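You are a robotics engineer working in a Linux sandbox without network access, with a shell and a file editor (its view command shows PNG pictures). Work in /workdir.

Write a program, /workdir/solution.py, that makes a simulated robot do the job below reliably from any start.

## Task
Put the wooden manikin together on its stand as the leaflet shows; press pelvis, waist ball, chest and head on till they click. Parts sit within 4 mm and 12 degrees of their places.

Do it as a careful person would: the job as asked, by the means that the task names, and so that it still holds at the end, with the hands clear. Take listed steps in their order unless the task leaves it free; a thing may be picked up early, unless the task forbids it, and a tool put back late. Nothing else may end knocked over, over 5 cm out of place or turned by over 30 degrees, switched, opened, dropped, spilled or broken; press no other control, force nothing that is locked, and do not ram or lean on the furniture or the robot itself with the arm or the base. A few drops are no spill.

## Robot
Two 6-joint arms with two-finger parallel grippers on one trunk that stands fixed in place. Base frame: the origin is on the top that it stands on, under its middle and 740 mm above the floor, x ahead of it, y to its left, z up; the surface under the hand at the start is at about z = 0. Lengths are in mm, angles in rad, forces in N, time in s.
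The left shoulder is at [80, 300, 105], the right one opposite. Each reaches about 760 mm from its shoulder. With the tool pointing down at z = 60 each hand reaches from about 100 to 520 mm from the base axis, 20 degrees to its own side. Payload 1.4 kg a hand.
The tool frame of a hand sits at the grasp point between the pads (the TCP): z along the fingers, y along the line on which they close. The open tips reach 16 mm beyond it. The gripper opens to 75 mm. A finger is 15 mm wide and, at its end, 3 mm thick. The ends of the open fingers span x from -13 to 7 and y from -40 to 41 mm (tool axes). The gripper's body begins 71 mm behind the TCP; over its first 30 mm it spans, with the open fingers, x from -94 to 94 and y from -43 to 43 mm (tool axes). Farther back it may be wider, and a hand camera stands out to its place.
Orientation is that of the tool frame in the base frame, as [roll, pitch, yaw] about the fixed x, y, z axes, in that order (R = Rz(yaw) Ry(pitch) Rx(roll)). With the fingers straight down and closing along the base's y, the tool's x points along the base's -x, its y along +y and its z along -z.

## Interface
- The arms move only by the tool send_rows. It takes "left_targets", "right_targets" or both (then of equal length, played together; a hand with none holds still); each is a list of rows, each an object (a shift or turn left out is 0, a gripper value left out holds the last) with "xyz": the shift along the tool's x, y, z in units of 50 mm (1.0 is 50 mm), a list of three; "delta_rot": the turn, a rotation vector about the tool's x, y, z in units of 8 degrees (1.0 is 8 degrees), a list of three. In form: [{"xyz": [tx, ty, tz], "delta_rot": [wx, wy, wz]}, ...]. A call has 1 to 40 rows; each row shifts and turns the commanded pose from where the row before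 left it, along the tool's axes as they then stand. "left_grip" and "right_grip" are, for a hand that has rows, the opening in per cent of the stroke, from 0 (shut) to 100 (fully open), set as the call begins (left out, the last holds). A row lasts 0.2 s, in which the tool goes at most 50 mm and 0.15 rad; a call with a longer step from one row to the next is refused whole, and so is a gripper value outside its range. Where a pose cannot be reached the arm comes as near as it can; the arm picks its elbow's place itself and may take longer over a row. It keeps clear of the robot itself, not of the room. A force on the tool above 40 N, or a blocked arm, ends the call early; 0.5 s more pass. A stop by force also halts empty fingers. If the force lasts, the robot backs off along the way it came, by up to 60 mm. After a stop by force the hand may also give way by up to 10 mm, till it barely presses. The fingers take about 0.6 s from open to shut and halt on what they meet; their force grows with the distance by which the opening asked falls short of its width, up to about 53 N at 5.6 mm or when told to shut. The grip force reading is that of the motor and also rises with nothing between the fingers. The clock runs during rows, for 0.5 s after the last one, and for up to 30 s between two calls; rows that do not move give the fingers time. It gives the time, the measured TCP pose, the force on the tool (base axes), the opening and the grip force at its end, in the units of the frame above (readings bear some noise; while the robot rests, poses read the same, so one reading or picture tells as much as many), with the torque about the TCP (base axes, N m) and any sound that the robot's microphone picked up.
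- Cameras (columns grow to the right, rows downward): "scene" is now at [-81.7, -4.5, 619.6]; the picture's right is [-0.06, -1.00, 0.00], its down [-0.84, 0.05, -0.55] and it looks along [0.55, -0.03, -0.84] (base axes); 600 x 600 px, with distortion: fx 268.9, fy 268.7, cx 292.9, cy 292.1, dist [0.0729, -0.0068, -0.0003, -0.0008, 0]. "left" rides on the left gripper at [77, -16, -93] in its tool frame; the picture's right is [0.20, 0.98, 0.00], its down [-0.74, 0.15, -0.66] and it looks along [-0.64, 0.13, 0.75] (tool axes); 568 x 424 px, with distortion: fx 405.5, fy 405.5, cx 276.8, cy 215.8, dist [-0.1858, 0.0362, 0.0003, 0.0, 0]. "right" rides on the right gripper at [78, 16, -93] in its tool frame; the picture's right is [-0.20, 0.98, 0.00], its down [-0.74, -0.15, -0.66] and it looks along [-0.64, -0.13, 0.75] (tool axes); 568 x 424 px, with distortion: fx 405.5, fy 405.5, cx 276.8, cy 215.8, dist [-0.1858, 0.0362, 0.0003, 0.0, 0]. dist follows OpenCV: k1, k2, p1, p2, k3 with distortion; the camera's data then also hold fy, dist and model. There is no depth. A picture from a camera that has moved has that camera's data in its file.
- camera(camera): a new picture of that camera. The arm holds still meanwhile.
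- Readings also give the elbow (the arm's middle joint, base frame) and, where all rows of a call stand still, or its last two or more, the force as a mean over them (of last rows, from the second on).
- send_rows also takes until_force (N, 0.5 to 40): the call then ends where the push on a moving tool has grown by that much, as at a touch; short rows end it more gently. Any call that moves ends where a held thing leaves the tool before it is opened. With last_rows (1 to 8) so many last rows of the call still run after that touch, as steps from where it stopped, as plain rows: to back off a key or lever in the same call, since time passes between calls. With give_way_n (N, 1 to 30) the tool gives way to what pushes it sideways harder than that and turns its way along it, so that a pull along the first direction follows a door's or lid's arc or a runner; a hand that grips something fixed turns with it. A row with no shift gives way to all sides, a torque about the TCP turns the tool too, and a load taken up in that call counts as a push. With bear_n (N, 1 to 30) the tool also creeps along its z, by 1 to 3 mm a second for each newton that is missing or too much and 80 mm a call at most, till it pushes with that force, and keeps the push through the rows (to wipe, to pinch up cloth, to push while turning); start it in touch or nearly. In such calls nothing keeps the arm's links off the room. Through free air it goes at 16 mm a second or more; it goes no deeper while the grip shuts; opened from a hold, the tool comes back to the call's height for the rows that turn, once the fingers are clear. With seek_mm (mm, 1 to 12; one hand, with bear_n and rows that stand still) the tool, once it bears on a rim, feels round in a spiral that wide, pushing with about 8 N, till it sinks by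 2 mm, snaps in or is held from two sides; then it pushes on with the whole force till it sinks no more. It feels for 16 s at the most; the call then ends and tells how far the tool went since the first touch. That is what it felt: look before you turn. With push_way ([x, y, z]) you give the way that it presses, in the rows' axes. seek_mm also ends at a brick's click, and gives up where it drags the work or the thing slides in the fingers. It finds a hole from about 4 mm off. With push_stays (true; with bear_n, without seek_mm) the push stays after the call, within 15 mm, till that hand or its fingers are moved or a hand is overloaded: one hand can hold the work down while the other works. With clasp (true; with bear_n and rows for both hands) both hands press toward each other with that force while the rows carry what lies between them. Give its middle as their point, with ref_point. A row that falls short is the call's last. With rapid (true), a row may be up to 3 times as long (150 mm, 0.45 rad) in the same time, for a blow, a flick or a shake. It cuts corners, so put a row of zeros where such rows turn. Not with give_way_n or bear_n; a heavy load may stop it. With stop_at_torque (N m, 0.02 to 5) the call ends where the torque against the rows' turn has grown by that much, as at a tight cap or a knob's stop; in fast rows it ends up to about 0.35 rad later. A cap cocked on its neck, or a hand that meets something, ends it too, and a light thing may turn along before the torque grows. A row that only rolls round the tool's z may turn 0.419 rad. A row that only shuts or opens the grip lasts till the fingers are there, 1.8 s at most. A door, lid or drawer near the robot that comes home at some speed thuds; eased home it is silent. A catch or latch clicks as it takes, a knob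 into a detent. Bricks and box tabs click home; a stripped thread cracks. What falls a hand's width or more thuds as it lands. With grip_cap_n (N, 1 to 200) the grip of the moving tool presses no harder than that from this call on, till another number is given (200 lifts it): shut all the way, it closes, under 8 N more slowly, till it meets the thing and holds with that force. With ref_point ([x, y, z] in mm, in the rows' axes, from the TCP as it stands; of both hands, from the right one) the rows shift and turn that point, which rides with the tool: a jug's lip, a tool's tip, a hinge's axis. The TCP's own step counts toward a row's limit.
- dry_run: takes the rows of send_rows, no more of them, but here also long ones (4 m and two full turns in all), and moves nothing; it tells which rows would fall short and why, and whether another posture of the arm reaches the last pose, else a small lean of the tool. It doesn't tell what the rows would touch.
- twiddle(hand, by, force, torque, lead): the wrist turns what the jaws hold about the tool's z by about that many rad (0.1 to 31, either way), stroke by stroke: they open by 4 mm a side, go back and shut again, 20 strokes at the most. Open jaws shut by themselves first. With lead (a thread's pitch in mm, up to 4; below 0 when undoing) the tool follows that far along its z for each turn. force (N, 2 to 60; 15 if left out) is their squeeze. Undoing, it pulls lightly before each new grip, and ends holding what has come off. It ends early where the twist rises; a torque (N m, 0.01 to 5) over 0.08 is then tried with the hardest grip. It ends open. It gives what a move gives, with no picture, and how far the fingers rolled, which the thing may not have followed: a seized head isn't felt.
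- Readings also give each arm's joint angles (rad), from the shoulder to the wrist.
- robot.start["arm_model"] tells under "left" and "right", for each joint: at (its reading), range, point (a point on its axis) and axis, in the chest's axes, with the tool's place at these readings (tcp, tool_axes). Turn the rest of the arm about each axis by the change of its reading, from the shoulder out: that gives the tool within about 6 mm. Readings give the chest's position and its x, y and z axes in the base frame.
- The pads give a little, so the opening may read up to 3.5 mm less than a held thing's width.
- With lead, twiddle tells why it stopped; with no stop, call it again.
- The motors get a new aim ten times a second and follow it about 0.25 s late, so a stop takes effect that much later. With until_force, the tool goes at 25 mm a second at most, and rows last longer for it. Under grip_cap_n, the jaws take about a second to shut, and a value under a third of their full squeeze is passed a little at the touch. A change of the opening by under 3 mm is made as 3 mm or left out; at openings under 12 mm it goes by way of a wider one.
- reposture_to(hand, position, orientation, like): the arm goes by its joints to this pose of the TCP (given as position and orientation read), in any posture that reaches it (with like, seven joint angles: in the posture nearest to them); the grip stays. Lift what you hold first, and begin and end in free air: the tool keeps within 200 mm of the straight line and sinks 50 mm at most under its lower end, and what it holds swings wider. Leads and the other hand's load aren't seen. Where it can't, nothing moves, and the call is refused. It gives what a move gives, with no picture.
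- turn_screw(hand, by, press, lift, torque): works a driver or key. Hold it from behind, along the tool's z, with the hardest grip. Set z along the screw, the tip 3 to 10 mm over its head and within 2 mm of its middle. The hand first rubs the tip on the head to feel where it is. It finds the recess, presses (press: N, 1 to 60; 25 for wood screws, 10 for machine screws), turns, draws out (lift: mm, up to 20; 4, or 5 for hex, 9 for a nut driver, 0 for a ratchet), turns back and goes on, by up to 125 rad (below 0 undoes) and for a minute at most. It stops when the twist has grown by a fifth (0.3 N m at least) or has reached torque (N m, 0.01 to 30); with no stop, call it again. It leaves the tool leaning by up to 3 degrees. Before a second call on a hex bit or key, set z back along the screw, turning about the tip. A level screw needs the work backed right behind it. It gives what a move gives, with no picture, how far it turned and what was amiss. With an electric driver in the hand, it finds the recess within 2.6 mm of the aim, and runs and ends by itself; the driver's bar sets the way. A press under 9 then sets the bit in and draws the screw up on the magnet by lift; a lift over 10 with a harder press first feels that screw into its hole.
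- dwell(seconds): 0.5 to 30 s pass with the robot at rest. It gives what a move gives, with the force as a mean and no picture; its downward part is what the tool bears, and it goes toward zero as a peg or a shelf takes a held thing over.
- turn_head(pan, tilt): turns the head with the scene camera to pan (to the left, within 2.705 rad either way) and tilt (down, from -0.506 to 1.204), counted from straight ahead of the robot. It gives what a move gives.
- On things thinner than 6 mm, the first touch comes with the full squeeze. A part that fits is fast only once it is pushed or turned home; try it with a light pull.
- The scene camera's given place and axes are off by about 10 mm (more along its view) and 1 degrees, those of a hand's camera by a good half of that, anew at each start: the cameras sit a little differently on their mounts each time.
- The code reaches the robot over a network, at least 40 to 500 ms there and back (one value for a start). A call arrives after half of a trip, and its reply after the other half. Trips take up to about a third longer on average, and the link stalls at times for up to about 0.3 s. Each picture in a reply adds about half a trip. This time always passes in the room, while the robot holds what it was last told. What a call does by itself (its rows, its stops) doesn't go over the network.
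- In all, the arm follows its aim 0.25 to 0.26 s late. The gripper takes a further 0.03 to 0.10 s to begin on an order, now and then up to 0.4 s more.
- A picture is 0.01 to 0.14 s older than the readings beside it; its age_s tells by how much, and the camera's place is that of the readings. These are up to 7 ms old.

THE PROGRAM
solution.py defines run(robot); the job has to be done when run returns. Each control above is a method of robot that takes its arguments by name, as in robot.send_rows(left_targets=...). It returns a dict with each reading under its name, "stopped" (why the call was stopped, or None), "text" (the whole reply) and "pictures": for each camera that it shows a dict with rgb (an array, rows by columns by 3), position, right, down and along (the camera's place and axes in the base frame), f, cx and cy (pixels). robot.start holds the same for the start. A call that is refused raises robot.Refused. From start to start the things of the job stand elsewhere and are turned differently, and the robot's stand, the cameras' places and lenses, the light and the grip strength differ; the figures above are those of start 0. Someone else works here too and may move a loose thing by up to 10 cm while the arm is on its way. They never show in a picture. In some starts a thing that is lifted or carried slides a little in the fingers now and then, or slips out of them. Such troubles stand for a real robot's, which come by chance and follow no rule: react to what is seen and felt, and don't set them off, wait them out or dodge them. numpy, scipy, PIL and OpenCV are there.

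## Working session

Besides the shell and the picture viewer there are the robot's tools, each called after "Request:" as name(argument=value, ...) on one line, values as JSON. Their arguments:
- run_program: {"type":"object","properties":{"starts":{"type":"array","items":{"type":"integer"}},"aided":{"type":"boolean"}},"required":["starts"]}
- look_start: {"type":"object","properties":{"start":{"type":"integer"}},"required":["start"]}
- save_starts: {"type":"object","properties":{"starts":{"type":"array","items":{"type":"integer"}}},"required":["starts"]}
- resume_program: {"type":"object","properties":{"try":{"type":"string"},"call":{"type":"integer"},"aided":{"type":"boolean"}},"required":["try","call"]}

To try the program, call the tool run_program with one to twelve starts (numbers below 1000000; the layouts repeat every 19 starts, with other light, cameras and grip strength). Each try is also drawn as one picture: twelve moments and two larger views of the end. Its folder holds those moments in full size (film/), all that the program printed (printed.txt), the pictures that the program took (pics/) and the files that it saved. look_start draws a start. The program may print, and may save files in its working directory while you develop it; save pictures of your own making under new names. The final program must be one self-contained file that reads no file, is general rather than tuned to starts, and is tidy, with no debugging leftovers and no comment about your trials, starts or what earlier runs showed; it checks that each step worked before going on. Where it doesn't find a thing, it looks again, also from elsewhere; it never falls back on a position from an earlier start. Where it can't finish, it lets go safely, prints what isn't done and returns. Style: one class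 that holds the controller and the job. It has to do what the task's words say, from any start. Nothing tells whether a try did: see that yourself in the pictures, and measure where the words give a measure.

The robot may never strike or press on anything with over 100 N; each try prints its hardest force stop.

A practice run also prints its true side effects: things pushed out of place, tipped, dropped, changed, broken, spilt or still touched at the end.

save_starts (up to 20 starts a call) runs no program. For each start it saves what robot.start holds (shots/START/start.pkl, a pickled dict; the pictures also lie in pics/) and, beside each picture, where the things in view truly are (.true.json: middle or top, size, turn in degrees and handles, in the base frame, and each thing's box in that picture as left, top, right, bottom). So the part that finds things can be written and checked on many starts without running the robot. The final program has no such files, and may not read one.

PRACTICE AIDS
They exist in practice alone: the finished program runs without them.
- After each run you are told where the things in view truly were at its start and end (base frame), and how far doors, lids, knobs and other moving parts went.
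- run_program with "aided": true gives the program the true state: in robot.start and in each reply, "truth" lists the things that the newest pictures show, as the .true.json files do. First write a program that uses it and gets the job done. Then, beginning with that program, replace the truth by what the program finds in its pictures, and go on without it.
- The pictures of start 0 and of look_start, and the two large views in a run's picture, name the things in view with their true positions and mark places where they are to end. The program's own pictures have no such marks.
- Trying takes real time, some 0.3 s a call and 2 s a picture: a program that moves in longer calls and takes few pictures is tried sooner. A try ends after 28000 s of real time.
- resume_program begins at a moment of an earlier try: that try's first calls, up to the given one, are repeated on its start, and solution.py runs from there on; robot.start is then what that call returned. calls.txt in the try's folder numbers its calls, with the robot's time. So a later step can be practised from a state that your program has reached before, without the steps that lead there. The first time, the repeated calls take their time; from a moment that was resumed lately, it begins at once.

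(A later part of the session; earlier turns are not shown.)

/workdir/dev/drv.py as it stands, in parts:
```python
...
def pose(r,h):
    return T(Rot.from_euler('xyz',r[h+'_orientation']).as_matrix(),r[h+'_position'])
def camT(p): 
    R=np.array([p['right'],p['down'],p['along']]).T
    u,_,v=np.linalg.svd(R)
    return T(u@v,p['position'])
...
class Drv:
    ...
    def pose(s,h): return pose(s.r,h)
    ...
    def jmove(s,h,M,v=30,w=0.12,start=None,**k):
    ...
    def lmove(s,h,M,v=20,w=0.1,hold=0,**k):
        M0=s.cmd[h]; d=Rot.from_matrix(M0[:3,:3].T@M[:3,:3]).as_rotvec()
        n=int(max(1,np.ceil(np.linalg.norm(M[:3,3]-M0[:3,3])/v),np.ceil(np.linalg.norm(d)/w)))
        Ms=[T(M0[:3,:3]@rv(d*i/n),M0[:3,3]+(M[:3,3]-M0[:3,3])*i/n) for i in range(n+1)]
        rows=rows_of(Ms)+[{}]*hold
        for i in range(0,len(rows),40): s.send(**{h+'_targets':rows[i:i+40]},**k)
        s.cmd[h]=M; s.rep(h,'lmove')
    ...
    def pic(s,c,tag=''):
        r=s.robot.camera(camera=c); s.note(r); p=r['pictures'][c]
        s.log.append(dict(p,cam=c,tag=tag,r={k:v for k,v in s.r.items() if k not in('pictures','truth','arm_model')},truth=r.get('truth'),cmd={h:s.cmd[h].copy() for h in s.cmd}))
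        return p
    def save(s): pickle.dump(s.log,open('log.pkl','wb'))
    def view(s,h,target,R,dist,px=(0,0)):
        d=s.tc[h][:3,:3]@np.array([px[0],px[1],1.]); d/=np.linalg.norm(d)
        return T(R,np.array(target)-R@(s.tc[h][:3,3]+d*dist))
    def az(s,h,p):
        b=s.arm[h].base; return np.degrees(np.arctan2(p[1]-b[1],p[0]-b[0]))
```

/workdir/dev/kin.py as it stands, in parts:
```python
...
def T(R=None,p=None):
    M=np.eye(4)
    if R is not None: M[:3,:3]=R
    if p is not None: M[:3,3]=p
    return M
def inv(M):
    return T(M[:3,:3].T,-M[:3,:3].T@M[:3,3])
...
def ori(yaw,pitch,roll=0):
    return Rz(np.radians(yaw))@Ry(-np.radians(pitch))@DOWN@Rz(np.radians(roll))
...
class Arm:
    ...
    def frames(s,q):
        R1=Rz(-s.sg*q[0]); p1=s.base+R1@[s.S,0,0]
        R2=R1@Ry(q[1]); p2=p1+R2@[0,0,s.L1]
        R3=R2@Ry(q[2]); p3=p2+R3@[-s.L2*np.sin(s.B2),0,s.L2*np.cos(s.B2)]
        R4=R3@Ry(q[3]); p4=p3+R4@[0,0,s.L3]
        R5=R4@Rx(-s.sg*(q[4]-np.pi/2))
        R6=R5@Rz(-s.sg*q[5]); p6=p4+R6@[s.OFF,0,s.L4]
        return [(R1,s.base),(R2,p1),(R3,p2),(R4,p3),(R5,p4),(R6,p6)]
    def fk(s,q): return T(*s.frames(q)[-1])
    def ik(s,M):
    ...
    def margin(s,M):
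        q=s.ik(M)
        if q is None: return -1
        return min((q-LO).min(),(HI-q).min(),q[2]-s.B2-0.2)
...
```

View /workdir/tmp/a.png

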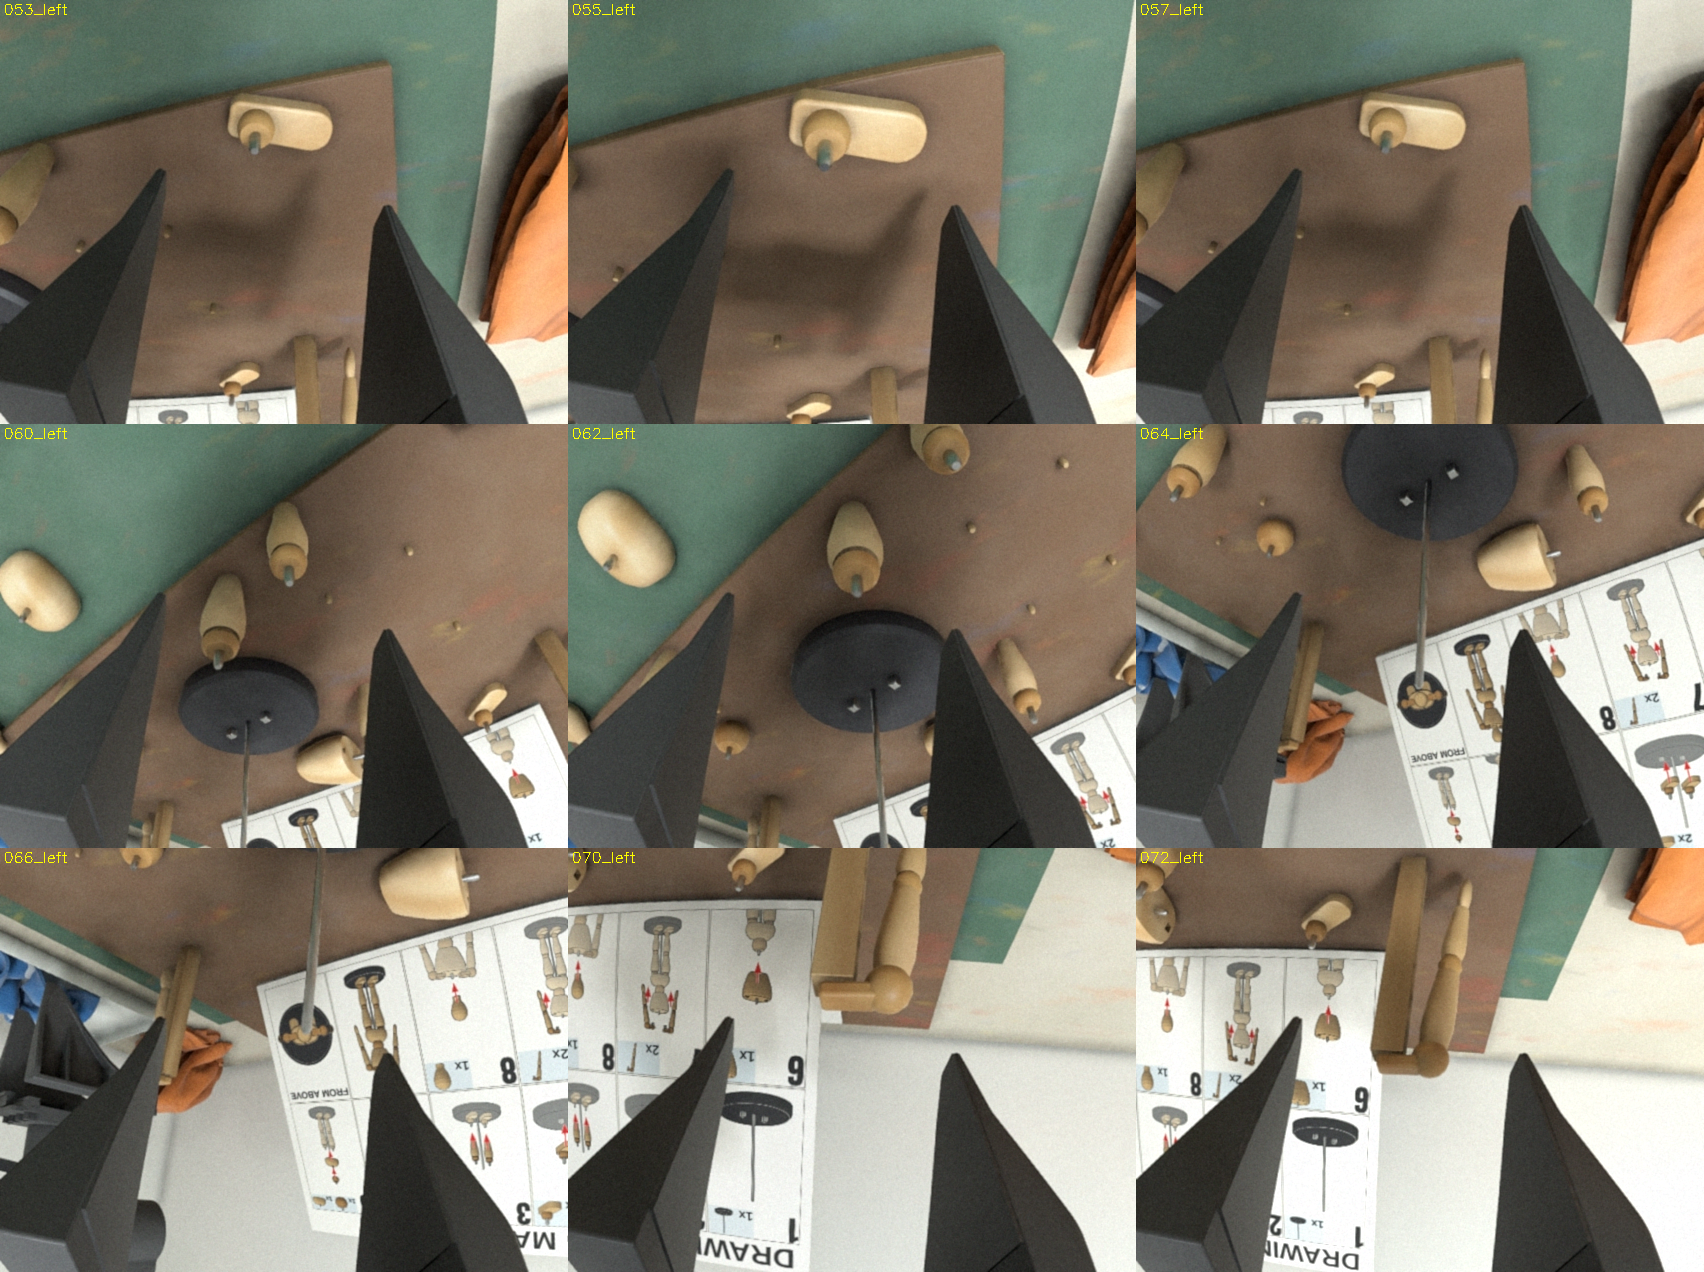

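View /workdir/tmp/b.png

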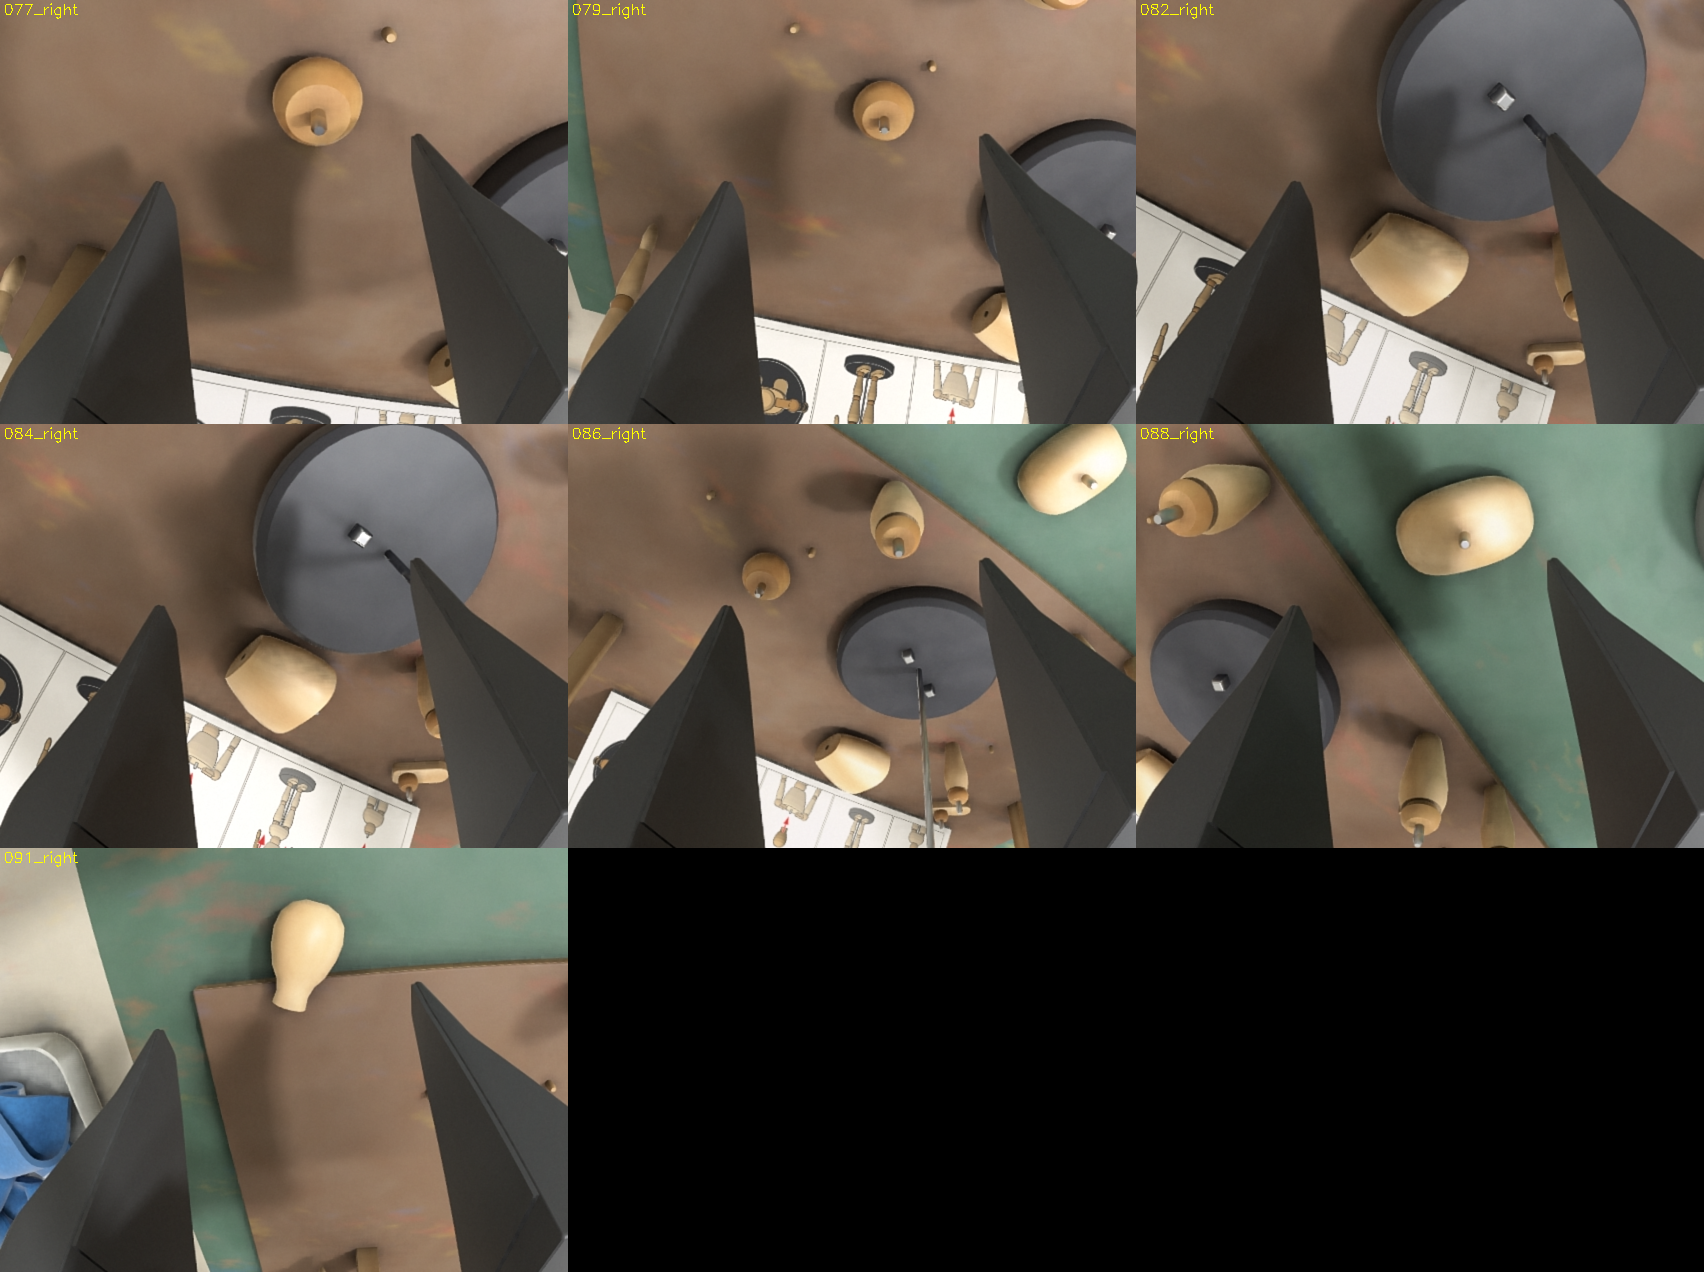

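```bash
cd /workdir; cat > dev/coarse.py <<'EOF'
from kin import *
def hand_pts():
    P=[[x,y,z] for x in (-94,-47,0,47,94) for y in (-43,0,43) for z in (-71,-110)]
    P+=[[x,y,z] for x in (-10,5) for y in (-41,0,41) for z in (16,-10,-40)]
    P+=[[x,y,z] for x in (-80,-10) for y in (-35,35) for z in (-150,-200,-240)]
    return np.array(P,float)
HP=hand_pts()
def clear(M,sx,sy):
    P=HP@M[:3,:3].T+M[:3,3]
    d=[P[:,2].min()-85]
    for x,y,r,h in [(sx+10,sy,20,180),(sx+90,sy+245,45,156),(sx+90,sy-245,45,156)]:
        d.append(np.hypot(np.maximum(np.hypot(P[:,0]-x,P[:,1]-y)-r,0),np.maximum(P[:,2]-h,0)).min())
    d.append(((sx+175-P[:,0])*0.81+(P[:,2]-9)*0.59).min())
    d.append(np.hypot(P[:,0]-0,P[:,1]).min()-90)
    return min(d)
def path_ok(A,M0,M1,sx,sy,m=15):
    q0,q1=A.ik(M0),A.ik(M1)
    return all(clear(A.fk(q0+(q1-q0)*t),sx,sy)>m for t in np.linspace(0.15,1,20))
EOF
cat > solution.py <<'EOF'
import sys; sys.path.insert(0,'/workdir/dev')
from drv import *
from coarse import *
def run(robot):
    d=Drv(robot); rng=np.random.default_rng(1)
    a=[t for t in d.truth if t['name']=='manikin arm']
    sx=a[0]['centre'][0]-90; sy=np.mean([t['centre'][1] for t in a])+5
    print(sx,sy)
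    home={'left':T(ori(20,30),[250,380,260]),'right':T(ori(-10,30),[250,-350,260])}
    for h in home:
        d.lmove(h,T(p=[-30,0,25])@d.cmd[h]); d.jmove(h,home[h])
    d.pic('scene')
    for h in home:
        n=0
        while n<45:
            t=np.array([sx+rng.uniform(-50,230),sy+rng.uniform(-150,150),0]); t[2]=max(9,(t[0]-sx-175)*1.37+9)
            M=d.view(h,t,ori(d.az(h,t)+rng.uniform(-35,35),rng.uniform(-10,50),rng.uniform(-60,60)),rng.uniform(200,420),(0,-0.15))
            if d.arm[h].margin(M)<0.06 or not path_ok(d.arm[h],d.cmd[h],M,sx,sy): continue
            if M[1,3]*d.arm[h].sg<-150: continue
            d.jmove(h,M); d.lmove(h,M); d.pic(h,'cal'); n+=1
        d.jmove(h,T(ori(-20*d.arm[h].sg,45),[280,200*d.arm[h].sg,320]))
        d.jmove(h,home[h])
    d.save()
EOF
```

```text
(no output)
```

Request:
run_program(starts=[0,6], aided=true)

```text
start 0: the program ran to its end; ended at 297 s after 279 calls; force stops 0; side effects: none; picture: runs/005_start0/film.png
truly, at the start (base frame, mm): manikin foot middle [224.0, 218.0, 25.0], turned 157.0 degrees; manikin shin middle [381.0, 49.0, 44.0], turned -43.0 degrees; manikin thigh middle [231.0, 35.0, 46.0], turned -99.0 degrees; manikin foot middle [468.0, 127.0, 25.0], turned -140.0 degrees; manikin shin middle [215.0, 95.0, 44.0], turned -165.0 degrees; manikin thigh middle [221.0, -139.0, 46.0], turned 63.0 degrees; manikin arm middle [425.0, 211.0, 88.0], turned 90.0 degrees; manikin arm middle [425.0, -281.0, 88.0], turned -90.0 degrees; manikin pelvis middle [148.0, -69.0, 21.0], turned -13.0 degrees; manikin waist ball middle [307.0, -177.0, 26.0], turned -152.0 degrees; manikin chest middle [440.0, -23.0, 27.0], turned 173.0 degrees; manikin head middle [196.0,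 -292.0, 17.0], turned -118.0 degrees; folded orange t-shirt middle [335.0, 432.0, 31.0], turned -89.0 degrees; folded orange t-shirt middle [343.0, 437.0, 10.0], turned -91.0 degrees; blue towel middle [329.0, -541.0, 27.0], its own corners [[376.0, -579.0, 7.0], [429.0, -474.0, 9.0], [271.0, -449.0, 7.0], [244.0, -633.0, 50.0]], 24% lying open; white tray middle [370.0, -540.0, 13.0], turned -90.0 degrees
truly, at the end (base frame, mm): manikin foot middle [224.0, 218.0, 25.0], turned 157.0 degrees; manikin shin middle [381.0, 49.0, 44.0], turned -43.0 degrees; manikin thigh middle [231.0, 35.0, 46.0], turned -99.0 degrees; manikin foot middle [468.0, 127.0, 25.0], turned -140.0 degrees; manikin shin middle [215.0, 95.0, 44.0], turned -165.0 degrees; manikin thigh middle [221.0, -139.0, 46.0], turned 63.0 degrees; manikin arm middle [425.0, 211.0, 88.0], turned 90.0 degrees; manikin arm middle [425.0, -281.0, 88.0], turned -90.0 degrees; manikin pelvis middle [148.0, -69.0, 21.0], turned -13.0 degrees; manikin waist ball middle [307.0, -177.0, 26.0], turned -152.0 degrees; manikin chest middle [440.0, -23.0, 27.0], turned 173.0 degrees; manikin head middle [196.0, -292.0, 17.0], turned -118.0 degrees; folded orange t-shirt middle [335.0, 432.0, 31.0], turned -89.0 degrees; folded orange t-shirt middle [343.0, 437.0, 10.0], turned -91.0 degrees; blue towel middle [329.0, -541.0, 27.0], its own corners [[376.0, -579.0, 7.0], [429.0, -474.0, 9.0], [271.0, -449.0, 7.0], [244.0, -633.0, 50.0]], 24% lying open; white tray middle [370.0, -540.0, 13.0], turned -90.0 degrees
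267.2 cmd [221.28 -62.71 196.83] err [-0.68 -0.79 -1.53] [0.23 0.54 0.05] F [2.8, 4.9, 5.3] gap 75.0 0.0  
lmove right t=267.9 cmd [221.28 -62.71 196.83] err [-1.78 -0.39 -2.53] [0.03 0.51 0.13] F [1.5, 1.3, 2.1] gap 75.0 0.1  
jmove right t=269.8 cmd [ 272.64 -194.31  158.11] err [ 2.26  1.91 -2.21] [-0.48 -0.    0.28] F [3.4, 1.0, 3.8] gap 75.0 0.1  
lmove right t=270.6 cmd [ 272.64 -194.31  158.11] err [ 2.26  1.71 -2.21] [-0.44  0.12  0.19] F [0.7, -0.2, 1.7] gap 75.0 0.0  
jmove right t=272.5 cmd [221.25 -52.97 153.4 ] err [-0.35  1.07 -2.  ] [ 0.04  0.39 -0.24] F [-2.4, -4.6, -3.4] gap 75.0 0.0  
lmove right t=273.3 cmd [221.25 -52.97 153.4 ] err [-0.65  1.07 -1.9 ] [ 0.14  0.47 -0.09] F [0.0, -1.4, -2.2] gap 75.0 0.1  
jmove right t=276.0 cmd [ 361.53 -254.81  248.87] err [-3.73  2.51 -0.87] [ 0.05 -0.11  0.1 ] F [-7.0, 3.1, -7.3] gap 75.0 0.1  
lmove right t=276.8 cmd [ 361.53 -254.81  248.87] err [-3.43  2.41 -0.97] [ 0.05 -0.11 -0.01] F [-2.3, 0.5, -1.8] gap 75.0 0.1  
jmove right t=279.9 cmd [ 287.7  -197.58  130.25] err [ 0.5   1.38 -1.85] [ 0.2   0.33 -0.18] F [5.1, 1.4, 2.1] gap 75.0 0.1  
lmove right t=280.7 cmd [ 287.7  -197.58  130.25] err [ 0.4   1.38 -2.05] [ 0.19  0.39 -0.29] F [1.9, 0.6, 1.6] gap 75.0 0.1  
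jmove right t=282.2 cmd [ 351.42 -188.54  128.64] err [-0.62  4.34 -1.64] [ 0.22 -0.13  0.34] F [0.6, 0.2, 2.2] gap 75.0 0.1  
lmove right t=283.0 cmd [ 351.42 -188.54  128.64] err [-0.82  4.54 -1.64] [ 0.22 -0.13  0.46] F [-0.4, -0.5, -0.6] gap 75.0 0.1  
jmove right t=286.1 cmd [243.52 -69.88 125.84] err [ 0.08  0.88 -1.74] [-0.07  0.36  0.13] F [1.7, -1.0, 3.5] gap 75.0 0.0  
lmove right t=286.9 cmd [243.52 -69.88 125.84] err [ 0.18  0.98 -1.54] [-0.04  0.43  0.17] F [1.4, 1.0, 1.2] gap 75.0 0.0  
jmove right t=288.8 cmd [ 262.28 -115.71  219.63] err [-0.88 -0.59 -0.33] [ 0.01 -0.04  0.19] F [-5.4, -2.7, -6.3] gap 75.0 0.1  
lmove right t=289.6 cmd [ 262.28 -115.71  219.63] err [-0.88 -0.89 -0.33] [-0.08 -0.13  0.18] F [-2.2, -1.0, -1.8] gap 75.0 0.1  
jmove right t=291.3 cmd [237.9    5.76 167.88] err [-0.4  -0.06 -0.58] [ 0.2   0.06 -0.08] F [4.8, 4.2, 4.9] gap 75.0 0.2  
lmove right t=292.1 cmd [237.9    5.76 167.88] err [-0.5  -0.06 -0.78] [ 0.2   0.06 -0.08] F [1.2, 0.5, 0.6] gap 75.0 0.1  
jmove right t=294.8 cmd [ 280. -200.  320.] err [ 2.4  0.  -3.5] [-0.05  0.07  0.06] F [-1.6, 1.4, -6.7] gap 75.0 0.0  
jmove right t=296.8 cmd [ 250. -350.  260.] err [ 1.2  1.8 -0.2] [ 0.06 -0.09  0.27] F [3.0, 2.0, 3.4] gap 75.0 0.1

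start 6: the program ran to its end; ended at 296 s after 279 calls; force stops 0; side effects: none; picture: runs/005_start6/film.png
truly, at the start (base frame, mm): manikin foot middle [284.0, 269.0, 25.0], turned -125.0 degrees; manikin shin middle [320.0, -128.0, 44.0], turned -176.0 degrees; manikin thigh middle [242.0, -98.0, 46.0], turned 171.0 degrees; manikin foot middle [219.0, 219.0, 25.0], turned -110.0 degrees; manikin shin middle [161.0, 120.0, 35.0], turned 67.0 degrees; manikin thigh middle [170.0, 45.0, 13.0], turned -95.0 degrees; manikin arm middle [425.0, 211.0, 88.0], turned 90.0 degrees; manikin arm middle [425.0, -281.0, 88.0], turned -90.0 degrees; manikin pelvis middle [132.0, -75.0, 21.0], turned -91.0 degrees; manikin waist ball middle [263.0, -188.0, 26.0], turned -160.0 degrees; manikin chest middle [459.0, 84.0, 27.0], turned 40.0 degrees; manikin head middle [446.0, -162.0, 22.0], turned 161.0 degrees; folded orange t-shirt middle [335.0, 432.0, 31.0], turned -89.0 degrees; folded orange t-shirt middle [343.0, 437.0, 10.0], turned -91.0 degrees; blue towel middle [329.0, -541.0, 27.0], its own corners [[376.0, -579.0, 7.0], [429.0, -474.0, 9.0], [271.0, -449.0, 7.0], [244.0, -633.0, 50.0]], 24% lying open; manikin stand middle [335.0, -40.0, 94.0], turned -90.0 degrees
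truly, at the end (base frame, mm): manikin foot middle [284.0, 269.0, 25.0], turned -125.0 degrees; manikin shin middle [320.0, -128.0, 44.0], turned -176.0 degrees; manikin thigh middle [242.0, -98.0, 46.0], turned 171.0 degrees; manikin foot middle [219.0, 219.0, 25.0], turned -110.0 degrees; manikin shin middle [161.0, 120.0, 35.0], turned 67.0 degrees; manikin thigh middle [170.0, 45.0, 13.0], turned -95.0 degrees; manikin arm middle [425.0, 211.0, 88.0], turned 90.0 degrees; manikin arm middle [425.0, -281.0, 88.0], turned -90.0 degrees; manikin pelvis middle [132.0, -75.0, 21.0], turned -91.0 degrees; manikin waist ball middle [263.0, -188.0, 26.0], turned -160.0 degrees; manikin chest middle [459.0, 84.0, 27.0], turned 40.0 degrees; manikin head middle [446.0, -162.0, 22.0], turned 161.0 degrees; folded orange t-shirt middle [335.0, 432.0, 31.0], turned -89.0 degrees; folded orange t-shirt middle [343.0, 437.0, 10.0], turned -91.0 degrees; blue towel middle [329.0, -541.0, 27.0], its own corners [[376.0, -579.0, 7.0], [429.0, -474.0, 9.0], [271.0, -449.0, 7.0], [244.0, -633.0, 50.0]], 24% lying open; white tray middle [370.0, -540.0, 13.0], turned -90.0 degrees

jmove right t=265.2 cmd [ 287.39 -197.33  130.72] err [0.31 1.13 0.58] [ 0.27 -0.06 -0.32] F [-2.6, 0.2, -0.1] gap 75.0 0.1  
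lmove right t=266.0 cmd [ 287.39 -197.33  130.72] err [0.11 1.43 0.58] [ 0.36  0.07 -0.37] F [-1.5, 0.1, 0.0] gap 75.0 0.0  
jmove right t=267.4 cmd [ 351.25 -188.19  129.11] err [-1.35 -0.41 -1.11] [ 0.19 -0.    0.23] F [-5.1, -2.1, -1.7] gap 75.0 0.0  
lmove right t=268.3 cmd [ 351.25 -188.19  129.11] err [-0.75 -0.01 -0.81] [ 0.05 -0.08  0.23] F [-1.6, 0.6, -0.7] gap 75.0 0.1  
jmove right t=271.3 cmd [243.5  -69.56 126.56] err [-0.1   0.96 -0.56] [-0.02  0.37  0.28] F [1.1, 1.6, 2.8] gap 75.0 0.1  
lmove right t=272.1 cmd [243.5  -69.56 126.56] err [-0.3   1.06 -0.56] [-0.07  0.36  0.3 ] F [1.0, 1.1, 0.3] gap 75.0 0.0  
jmove right t=273.9 cmd [ 262.66 -115.63  220.29] err [ 0.94  1.03 -1.29] [-0.22 -0.51  0.24] F [2.0, 1.7, 1.4] gap 75.0 0.1  
lmove right t=274.7 cmd [ 262.66 -115.63  220.29] err [ 1.04  1.03 -1.39] [-0.24 -0.56  0.24] F [0.2, 0.3, -1.2] gap 75.0 0.0  
jmove right t=276.5 cmd [238.11   5.82 168.59] err [ 0.29  0.08 -0.49] [0.15 0.07 0.13] F [1.0, -1.6, 2.4] gap 75.0 0.1  
lmove right t=277.3 cmd [238.11   5.82 168.59] err [ 0.19  0.08 -0.39] [0.16 0.18 0.13] F [1.1, 0.4, 1.1] gap 75.0 0.1  
jmove right t=280.8 cmd [ 314.77 -226.95  161.14] err [ 1.13 -0.25  1.36] [-0.22 -0.31 -0.11] F [3.1, 4.4, 4.5] gap 75.0 0.0  
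lmove right t=281.5 cmd [ 314.77 -226.95  161.14] err [ 1.13 -0.35  1.36] [-0.34 -0.31 -0.23] F [1.9, 2.0, 0.6] gap 75.0 0.1  
jmove right t=285.2 cmd [292.65 -80.11 137.25] err [ 0.95 -0.59 -0.65] [-0.26  0.07 -0.04] F [1.9, 0.4, 0.1] gap 75.0 0.0  
lmove right t=285.9 cmd [292.65 -80.11 137.25] err [ 0.95 -0.59 -0.55] [-0.26  0.07  0.02] F [0.0, -0.8, 1.4] gap 75.0 0.0  
jmove right t=287.7 cmd [234.13 -73.08 205.35] err [-0.33 -0.22 -1.75] [ 0.34 -0.1   0.  ] F [-2.2, -4.0, -4.3] gap 75.0 0.2  
lmove right t=288.4 cmd [234.13 -73.08 205.35] err [-0.23  0.08 -1.65] [0.36 0.12 0.  ] F [-4.6, -4.4, -5.5] gap 75.0 0.1  
jmove right t=291.3 cmd [ 258.61 -230.05  147.36] err [0.09 0.35 0.04] [-0.31  0.18  0.01] F [4.6, 0.2, 4.2] gap 75.0 0.1  
lmove right t=292.1 cmd [ 258.61 -230.05  147.36] err [ 0.29  0.15 -0.16] [-0.26  0.03 -0.16] F [1.4, 0.1, 0.6] gap 75.0 0.0  
jmove right t=294.2 cmd [ 280. -200.  320.] err [ 0.   1.3 -1.8] [ 0.21 -0.14  0.23] F [3.3, -0.7, 5.2] gap 75.0 0.1  
jmove right t=296.2 cmd [ 250. -350.  260.] err [ 0.5 -0.6  0.3] [-0.33 -0.26 -0.16] F [2.1, -2.5, 5.4] gap 75.0 0.1
```

```bash
cd /workdir; cat > dev/sfm.py <<'EOF'
import sys,pickle,cv2,numpy as np,itertools
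from drv import *
from scipy.optimize import least_squares
from scipy.sparse import lil_matrix
def K(p): return np.array([[p['f'],0,p['cx']],[0,p['fy'],p['cy']],[0,0,1]])
def undist(p,uv):
    return cv2.undistortPointsIter(np.array(uv,float).reshape(-1,1,2),K(p),np.array(p['dist'],float),None,None,(3,30,1e-9)).reshape(-1,2)
def tracks(run):
    L=[p for p in pickle.load(open(run+'/log.pkl','rb')) if p['cam']!='scene']
    sift=cv2.SIFT_create(nfeatures=1500,contrastThreshold=0.012)
    masks={}
    for h in ['left','right']:
        g=np.percentile([p['rgb'].max(2) for p in L if p['cam']==h],85,axis=0)
        masks[h]=cv2.erode((g>125).astype(np.uint8),np.ones((15,15)))
        cv2.imwrite(f'/workdir/tmp/mask_{h}.png',masks[h]*255)
    F=[]
    for p in L:
        g=cv2.cvtColor(p['rgb'],cv2.COLOR_RGB2GRAY)
        k,d=sift.detectAndCompute(g,masks[p['cam']])
        ok=[i for i,a in enumerate(k) if a.size<12]
        d=d[ok];d=np.sqrt(d/d.sum(1,keepdims=True))
        F.append((undist(p,[np.array(k[i].pt)-0.25 for i in ok]),d))
    par={}
    def find(a):
        while par.setdefault(a,a)!=a: a=par[a]
        return a
    for i,j in itertools.combinations(range(len(L)),2):
        if L[i]['along']@L[j]['along']<0.75: continue
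        S=F[i][1]@F[j][1].T; b=S.argmax(1); s2=np.partition(S,-2,axis=1)[:,-2]; s1=S.max(1)
        ok=(np.sqrt(2-2*np.minimum(s1,1))<0.7*np.sqrt(2-2*np.minimum(s2,1)))&(S.argmax(0)[b]==np.arange(len(b)))
        a=np.nonzero(ok)[0]; b=b[a]
        if len(a)<15: continue
        E,m=cv2.findEssentialMat(F[i][0][a],F[j][0][b],np.eye(3),cv2.RANSAC,0.999,1/400)
        if m is None or m.sum()<15: continue
        for x,y in zip(a[m.ravel()>0],b[m.ravel()>0]): par[find((i,x))]=find((j,y))
    G={}
    for a in list(par): G.setdefault(find(a),[]).append(a)
    obs=[];n=0
    for g in G.values():
        if len(g)<4 or len({a for a,_ in g})<len(g): continue
        obs+=[(i,n,*F[i][0][x]) for i,x in g]; n+=1
    return L,np.array(obs)
def skew(v):
    S=np.zeros(v.shape[:-1]+(3,3)); S[...,0,1]=-v[...,2];S[...,0,2]=v[...,1];S[...,1,0]=v[...,2];S[...,1,2]=-v[...,0];S[...,2,0]=-v[...,1];S[...,2,1]=v[...,0]; return S
def triang(C,ci,pi,xy):
    d=np.einsum('nij,nj->ni',C[ci,:3,:3],np.c_[xy,np.ones(len(xy))]); d/=np.linalg.norm(d,axis=1,keepdims=True)
    A=np.eye(3)-d[:,:,None]*d[:,None,:]; H=np.zeros((pi.max()+1,3,3));b=np.zeros((pi.max()+1,3))
    np.add.at(H,pi,A); np.add.at(b,pi,np.einsum('nij,nj->ni',A,C[ci,:3,3]))
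    return np.linalg.solve(H+1e-6*np.eye(3),b[...,None])[...,0]
def ba(C,obs,sched,sp=30,sr=0.3):
    import scipy.sparse as S
    C=C.copy();C0=C.copy(); ci=obs[:,0].astype(int);pi=obs[:,1].astype(int);xy=obs[:,2:]
    X=triang(C,ci,pi,xy); nc=len(C);nx=len(X)
    for c in sched:
        R=C[ci,:3,:3]; D=X[pi]-C[ci,:3,3]; P=np.einsum('nji,nj->ni',R,D); bad=P[:,2]<50; P[bad,2]=50
        e=(P[:,:2]/P[:,2:]-xy)*400; w=1/(1+(e**2).sum(1)/c**2); w[bad]=0
        J=np.zeros((len(P),2,3));J[:,0,0]=J[:,1,1]=1/P[:,2];J[:,:,2]=-P[:,:2]/P[:,2:]**2;J*=400
        Jx=J@R.transpose(0,2,1)*np.sqrt(w)[:,None,None]; Jc=np.concatenate([-Jx,Jx@skew(D)],2); r=(e*np.sqrt(w)[:,None]).ravel()
        rows=np.arange(2*len(P)).reshape(-1,2,1)
        A=S.csr_matrix((Jc.ravel(),(np.broadcast_to(rows,Jc.shape).ravel(),np.broadcast_to(ci[:,None,None]*6+np.arange(6),Jc.shape).ravel())),shape=(len(r),6*nc))
        B=S.csr_matrix((Jx.ravel(),(np.broadcast_to(rows,Jx.shape).ravel(),np.broadcast_to(pi[:,None,None]*3+np.arange(3),Jx.shape).ravel())),shape=(len(r),3*nx))
        V=np.zeros((nx,3,3));np.add.at(V,pi,Jx.transpose(0,2,1)@Jx); Vi=S.bsr_matrix((np.linalg.inv(V+1e-4*np.eye(3)),np.arange(nx),np.arange(nx+1))).tocsr()
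        W=A.T@B; pw=np.tile([1/sp**2]*3+[1/sr**2]*3,nc)
        dev=np.c_[C[:,:3,3]-C0[:,:3,3],Rot.from_matrix(C[:,:3,:3]@C0[:,:3,:3].transpose(0,2,1)).as_rotvec()].ravel()
        H=(A.T@A-W@Vi@W.T).toarray()+np.diag(pw); g=A.T@r-W@(Vi@(B.T@r))+pw*dev
        dc=-np.linalg.solve(H,g); dx=-Vi@(B.T@r+W.T@dc); dc=dc.reshape(-1,6)
        C[:,:3,3]+=dc[:,:3]; C[:,:3,:3]=Rot.from_rotvec(dc[:,3:]).as_matrix()@C[:,:3,:3]; X+=dx.reshape(-1,3)
    print('median err',np.median(np.linalg.norm(e,axis=1)),(w>0.5).mean())
    return C,X,np.linalg.norm(e,axis=1),np.linalg.inv(H)*0.3**2
if __name__=='__main__':
    run=sys.argv[1]
    L,obs=tracks(run); print(len(obs),obs[:,1].max(),np.bincount(obs[:,0].astype(int)))
    C0=np.array([camT(p) for p in L])
    C,X,e,cov=ba(C0,obs,[50]*4+[20]*3+[8]*3+[3]*4+[1]*6+[0.6]*6)
    pickle.dump((obs,C,X,e,cov),open(run+'/sfm.pkl','wb'))
    for i in range(0,len(L),4): print(L[i]['cam'],(e[obs[:,0]==i]<1).sum(),C[i,:3,3]-C0[i,:3,3],np.degrees(Rot.from_matrix(C[i,:3,:3]@C0[i,:3,:3].T).as_rotvec()))
EOF
cd dev; time python3 sfm.py ../runs/005_start0;  python3 sfm.py ../runs/005_start6
```

```text
12639 1253.0 [170 225 191 227 157 146 125 126 181 177 162  72 133 211 151 194 100 142 224 158 177 152  11 178 101 280 217 217 151  74 294  64 161 133 211 129 159 133 129 252 212 164 230  58 216  59  95  89 102
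 134 115  75 116  67 107 212  60 180  79 115 103 130 269 143 130  86  88 140  48 161  58  94  33  70 101 110 147 130  31 239  46 131 165 138 196  34  59 255 115 209]
median err 0.27143958940548163 0.7709470685971992
left 148 [-8.72 -4.72  4.1 ] [-0.54 -1.01 -0.69]
left 139 [-6.84 -0.52  2.53] [-0.76 -1.47 -0.81]
left 144 [-10.85  -0.78   1.99] [-1.04 -0.73 -0.67]
left 102 [-9.93  2.83  2.81] [-0.75 -0.47 -0.64]
left 86 [10.12  0.88  5.26] [-0.08 -1.48 -0.91]
left 157 [-7.48 -9.07  1.92] [-0.59 -1.42 -0.78]
left 85 [-19.22  -3.13  -0.69] [-0.75 -0.78 -0.53]
left 124 [-9.51 -1.01  3.6 ] [-0.08 -0.43 -0.91]
left 133 [-10.73   1.69   2.82] [-0.86 -0.58 -0.62]
left 136 [-0.71  4.23  2.35] [-0.67 -1.07 -0.92]
left 173 [-5.56 -1.59  0.71] [-0.77 -0.77 -0.72]
left 186 [-14.7   -6.87   1.96] [-0.49 -0.73 -0.9 ]
right 87 [-3.34  5.07  0.45] [-3.39  2.29 -3.29]
right 103 [ 13.65 -12.03  -8.95] [-2.8   0.23 -3.39]
right 48 [ 5.13  3.17 -0.18] [-3.69  0.95 -3.04]
right 77 [ 9.15 -5.61 -1.91] [-2.6   2.76 -4.19]
right 115 [14.04 -3.29 -7.13] [-3.4   0.37 -3.33]
right 38 [-10.05  11.94   0.8 ] [-1.25  4.44 -3.12]
right 25 [ 7.18  3.51 -1.34] [-3.62  0.53 -2.77]
right 123 [ 0.54  0.32 -0.22] [-2.54  2.89 -3.62]
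right 39 [13.54  1.19 -3.8 ] [-3.82  0.44 -3.04]
right 183 [ 0.37  2.09 -0.7 ] [-1.81  3.81 -3.56]
right 110 [ 9.52 -7.02 -7.99] [-2.88  1.44 -3.24]
12478 1205.0 [134 175 168 201 130 141 105  95 174 145 172  39 118 185 143 169  74 104 180 147 136   3 135  94 200 170 209 132  95 226  36 139 104 172 105 116 117  61 200 145 149 210  42 177 164 151 156  96 178
  63 145 251  58 236  74  80 151 127 165 264 147 129  88 122 176  89 175  50  91  45  96 130 126 148 205  50 247  61 128 242 157  80  62 254 192 214  85 207 167 184]
median err 0.2639059596822118 0.7916332745632313
left 112 [ 2.88 -2.99  0.67] [ 0.18 -0.54  0.95]
left 119 [ 0.55 -2.66  0.08] [ 0.11 -0.92  0.76]
left 149 [-0.22 -1.74  0.04] [-0.24 -0.61  0.92]
left 93 [-2.76  0.49  1.06] [ 0.09 -0.55  1.02]
left 58 [-1.58  3.93  0.45] [ 0.62 -0.23  0.79]
left 121 [-0.04 -2.82  0.46] [ 0.27 -0.56  0.79]
left 179 [ 1.12 -2.68  0.43] [-0.57 -0.21  0.79]
left 76 [-1.49 -2.35 -1.15] [ 0.26 -1.12  0.9 ]
left 77 [-0.52  1.12  1.75] [ 0.52 -0.02  0.86]
left 100 [ 4.01 -1.33  0.71] [ 0.19 -0.55  0.51]
left 129 [-0.1  -2.6  -0.41] [ 0.2  -0.8   0.93]
left 144 [-1.07  0.39 -0.32] [-0.25 -0.83  0.91]
right 161 [-2.34  3.09 -3.31] [-0.75 -0.19 -0.92]
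right 47 [3.22 0.7  0.7 ] [ 0.75  0.64 -0.73]
right 139 [-0.29  1.94  3.12] [ 1.01 -0.05 -0.14]
right 134 [-0.36  1.11  0.51] [ 0.39  0.02 -0.63]
right 149 [-2.17  1.78  1.95] [ 0.58  0.03 -0.41]
right 81 [2.47 2.75 0.15] [ 0.15  0.24 -0.36]
right 110 [1.07 3.23 0.64] [ 0.53  0.09 -0.58]
right 220 [-2.24  3.36 -1.51] [-0.49 -0.41 -0.4 ]
right 139 [-0.11  1.55 -1.47] [-0.03 -0.28 -0.75]
right 178 [-3.97  4.27 -1.08] [-0.11 -0.57 -0.71]
right 151 [-1.49  3.83 -0.04] [-0.03 -0.24 -0.94]
real	0m20.184s
user	0m35.438s
sys	0m0.499s
```

```bash
cd /workdir/dev; cat > fitkin.py <<'EOF'
import sys,pickle
from sfm import *
np.set_printoptions(precision=2,suppress=True,linewidth=220)
arms={h:Arm(h) for h in ['left','right']}
def axes(A,q):
    F=A.frames(q)
    ax=[F[0][0][:,2]*-A.sg,F[1][0][:,1],F[2][0][:,1],F[3][0][:,1],F[4][0][:,0]*-A.sg,F[5][0][:,2]*-A.sg]
    pt=[F[0][1],F[1][1],F[2][1],F[3][1],F[4][1],F[4][1]]
    return F,np.array(ax),np.array(pt)
def grav(A,q):
    F,ax,pt=axes(A,q)
    ms=[(1,1.47,(pt[1]+pt[2])/2),(2,0.98,(pt[2]+pt[3])/2),(3,0.47,(pt[3]+pt[4])/2),(4,0.4,pt[4]+F[4][0][:,2]*10),(5,0.7,pt[4]+F[5][0]@[10,0,70])]
    return np.array([sum(m*np.cross(c-pt[j],[0,0,-9.81e-3])@ax[j] for k,m,c in ms if k>=j) for j in range(6)])
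def se(x): return T(rv(np.radians(x[3:6])),x[:3])
def load(run):
    L=[p for p in pickle.load(open(run+'/log.pkl','rb')) if p['cam']!='scene']
    obs,C,X,e,cov=pickle.load(open(run+'/sfm.pkl','rb'))
    D=[]
    for i,p in enumerate(L):
        h=p['cam']; A=arms[h]; q=q6(p['r'][h+'_joint angles'])
        n=(e[obs[:,0]==i]<1).sum()
        prev=q6(L[i-1]['r'][h+'_joint angles'])
        if n>45: D.append(dict(h=h,q=q,C=C[i],C0=camT(p),M=pose(p['r'],h),tau=grav(A,q),dirn=np.sign(q-prev),n=n,qc=A.ik(p['cmd'][h])))
    return D,X
if __name__=='__main__':
  for run in sys.argv[1:]:
    D,X=load(run)
    tc={}
    for h in arms:
        d=[d for d in D if d['h']==h]
        a=np.array([(inv(k['M'])@k['C0'])[:3,3] for k in d]); b=np.array([(inv(arms[h].fk(k['q']))@k['C0'])[:3,3] for k in d]); c=np.array([(inv(arms[h].fk(k['q']))@k['M'])[:3,3] for k in d])
        print(h,a.mean(0),a.std(0),b.mean(0),b.std(0),c.std(0))
        tc[h]=T(Rot.from_matrix([(inv(k['M'])@k['C0'])[:3,:3] for k in d]).mean().as_matrix(),a.mean(0))
    for use in [(0,0,0),(1,0,0),(1,1,0),(1,1,1)]:
        def res(x,prior=True):
            G=se(x[:6]); r=[]
            for d in D:
                y=x[7:].reshape(2,-1)[int(d['h']=='right')]
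                q=d['q']+np.radians(y[6:12]+use[0]*y[12:18]*d['tau']+use[1]*y[18:24]*d['dirn']+use[2]*y[24:30]*np.tanh(d['tau']/0.1))
                P=arms[d['h']].fk(q)@tc[d['h']]@se(y[:6])
                C=d['C'].copy(); C[:3,3]=(C[:3,3]-[350,0,100])*(1+x[6]/100)+[350,0,100]; C=G@C
                E=inv(P)@C
                a=np.degrees(Rot.from_matrix(E[:3,:3]).as_rotvec())
                r.append([*E[:3,3],*a*5])
            r=np.array(r)
            return np.r_[r.ravel(),x*0.05] if prior else r
        s=least_squares(res,np.zeros(67),loss='soft_l1')
        r=res(s.x,False); print(use,'rms',r.std(0)/[1,1,1,5,5,5],'G',s.x[:7])
        for y in s.x[7:].reshape(2,5,6): print('   ',*y[:2+sum(use)])
EOF
python3 fitkin.py ../runs/005_start0 ../runs/005_start6
```

```text
left [ 76.24 -16.05 -92.94] [0.17 0.19 0.17] [ 76.23 -16.01 -92.86] [0.2  0.19 0.22] [0.31 0.17 0.25]
right [ 76.91  17.12 -94.25] [0.18 0.16 0.13] [ 76.84  17.19 -94.24] [0.16 0.19 0.2 ] [0.23 0.24 0.21]
(0, 0, 0) rms [0.68 0.6  0.52 0.13 0.14 0.12] G [ -1.16 -11.9   -4.39  -0.49   0.26   0.82   0.05]
    [-0.12 -5.09 -8.49  0.02  0.37  0.01] [ 2.01  0.71 -0.04 -2.28  0.12  1.82]
    [-0.64  1.89 12.36  0.45 -1.08  1.43] [-1.09  0.61  0.14  2.58  2.48 -0.7 ]
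(1, 0, 0) rms [0.62 0.53 0.45 0.09 0.12 0.1 ] G [ -2.07 -11.82  -5.72  -0.42   0.4    0.74   0.15]
    [-0.11 -5.74 -7.88  0.04  0.36 -0.01] [ 2.1   0.51 -0.95 -2.3   0.08  1.84] [ 0.    0.04  0.19  0.01  0.91 -2.93]
    [-0.65  0.61 12.99  0.43 -1.04  1.43] [-1.19  0.16  0.7   2.37  2.39 -0.65] [ 0.    0.06 -0.06  0.52  1.69 -2.23]
(1, 1, 0) rms [0.47 0.51 0.36 0.09 0.09 0.06] G [ -2.03 -11.83  -6.05  -0.41   0.41   0.72  -0.03]
    [-0.1  -5.78 -7.33  0.05  0.39 -0.02] [ 2.12  0.55 -1.   -2.37  0.08  1.81] [ 0.    0.04  0.21  0.03  0.62 -1.8 ] [-0.11  0.   -0.01  0.   -0.05 -0.01]
    [-0.66  0.55 13.07  0.41 -1.06  1.45] [-1.17  0.17  0.92  2.27  2.39 -0.63] [-0.    0.06 -0.08  0.5   1.69  0.19] [-0.14 -0.07 -0.03 -0.02 -0.04 -0.02]
(1, 1, 1) rms [0.46 0.51 0.35 0.09 0.09 0.06] G [ -2.02 -11.85  -6.17  -0.41   0.41   0.71  -0.03]
    [-0.09 -5.82 -7.27  0.05  0.4  -0.02] [ 2.12  0.53 -0.53 -2.57  0.07  1.81] [-0.    0.04  0.22 -0.01 -0.04  1.31] [-0.11  0.   -0.01  0.   -0.05 -0.02] [-0.    0.05 -0.53  0.2   0.1  -0.35]
    [-0.66  0.55 13.06  0.42 -1.06  1.44] [-1.18  0.15  0.53  2.15  2.39 -0.64] [ 0.    0.06 -0.1   0.5   1.63  0.18] [-0.14 -0.06 -0.03 -0.01 -0.04 -0.02] [-0.    0.05  0.53  0.09  0.01  0.01]
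left [ 76.26 -16.08 -92.96] [0.15 0.16 0.17] [ 76.22 -16.08 -92.89] [0.18 0.17 0.19] [0.21 0.23 0.23]
right [ 76.9   17.16 -94.26] [0.16 0.16 0.15] [ 76.83  17.16 -94.22] [0.23 0.18 0.19] [0.29 0.22 0.26]
(0, 0, 0) rms [0.53 0.57 0.5  0.1  0.13 0.11] G [-1.25 -7.86 -1.97  0.39  0.38  0.86  0.16]
    [-1.88 -0.55 -0.1   0.07 -0.61  0.83] [ 0.51  0.57 -0.25 -0.24  1.09  3.02]
    [-1.9  -1.52 -0.63 -0.88 -0.77  1.53] [-0.58  0.58  0.34 -0.22 -1.01 -2.18]
(1, 0, 0) rms [0.5  0.54 0.44 0.08 0.11 0.09] G [-1.9  -7.67 -2.98  0.41  0.47  0.85  0.22]
    [-1.85 -1.32  0.5   0.07 -0.6   0.81] [ 0.53  0.29 -0.33 -0.29  1.03  3.02] [-0.    0.04  0.04  0.19  1.58 -0.1 ]
    [-1.89 -2.31 -0.19 -0.89 -0.73  1.52] [-0.59  0.35 -0.13 -0.31 -1.06 -2.12] [-0.    0.04  0.11  0.17  0.55 -0.59]
(1, 1, 0) rms [0.44 0.49 0.41 0.08 0.08 0.07] G [-1.92 -7.75 -3.34  0.43  0.48  0.82  0.11]
    [-1.86 -1.49  0.95  0.07 -0.59  0.82] [ 0.55  0.34 -0.49 -0.32  1.03  3.02] [0.   0.04 0.07 0.18 1.25 0.05] [-0.1  -0.   -0.02 -0.01 -0.04 -0.03]
    [-1.91 -2.53 -0.16 -0.9  -0.75  1.54] [-0.61  0.34  0.33 -0.4  -1.08 -2.14] [0.   0.04 0.05 0.16 0.31 1.87] [-0.1  -0.01 -0.01 -0.03 -0.06 -0.01]
(1, 1, 1) rms [0.44 0.49 0.4  0.08 0.08 0.07] G [-1.88 -7.74 -3.58  0.43  0.48  0.82  0.11]
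    [-1.86 -1.56  1.    0.07 -0.59  0.82] [ 0.55  0.33 -0.23 -0.35  1.03  3.02] [ 0.    0.04  0.07  0.18  0.7  -1.48] [-0.1  -0.   -0.02 -0.01 -0.04 -0.03] [-0.    0.01 -0.23  0.    0.09  0.16]
    [-1.91 -2.55 -0.19 -0.89 -0.75  1.53] [-0.62  0.29  0.31 -0.38 -1.08 -2.14] [ 0.    0.03  0.    0.25 -0.39 -0.32] [-0.1  -0.01 -0.   -0.02 -0.05 -0.01] [ 0.    0.09  0.31 -0.13  0.11  0.23]
```

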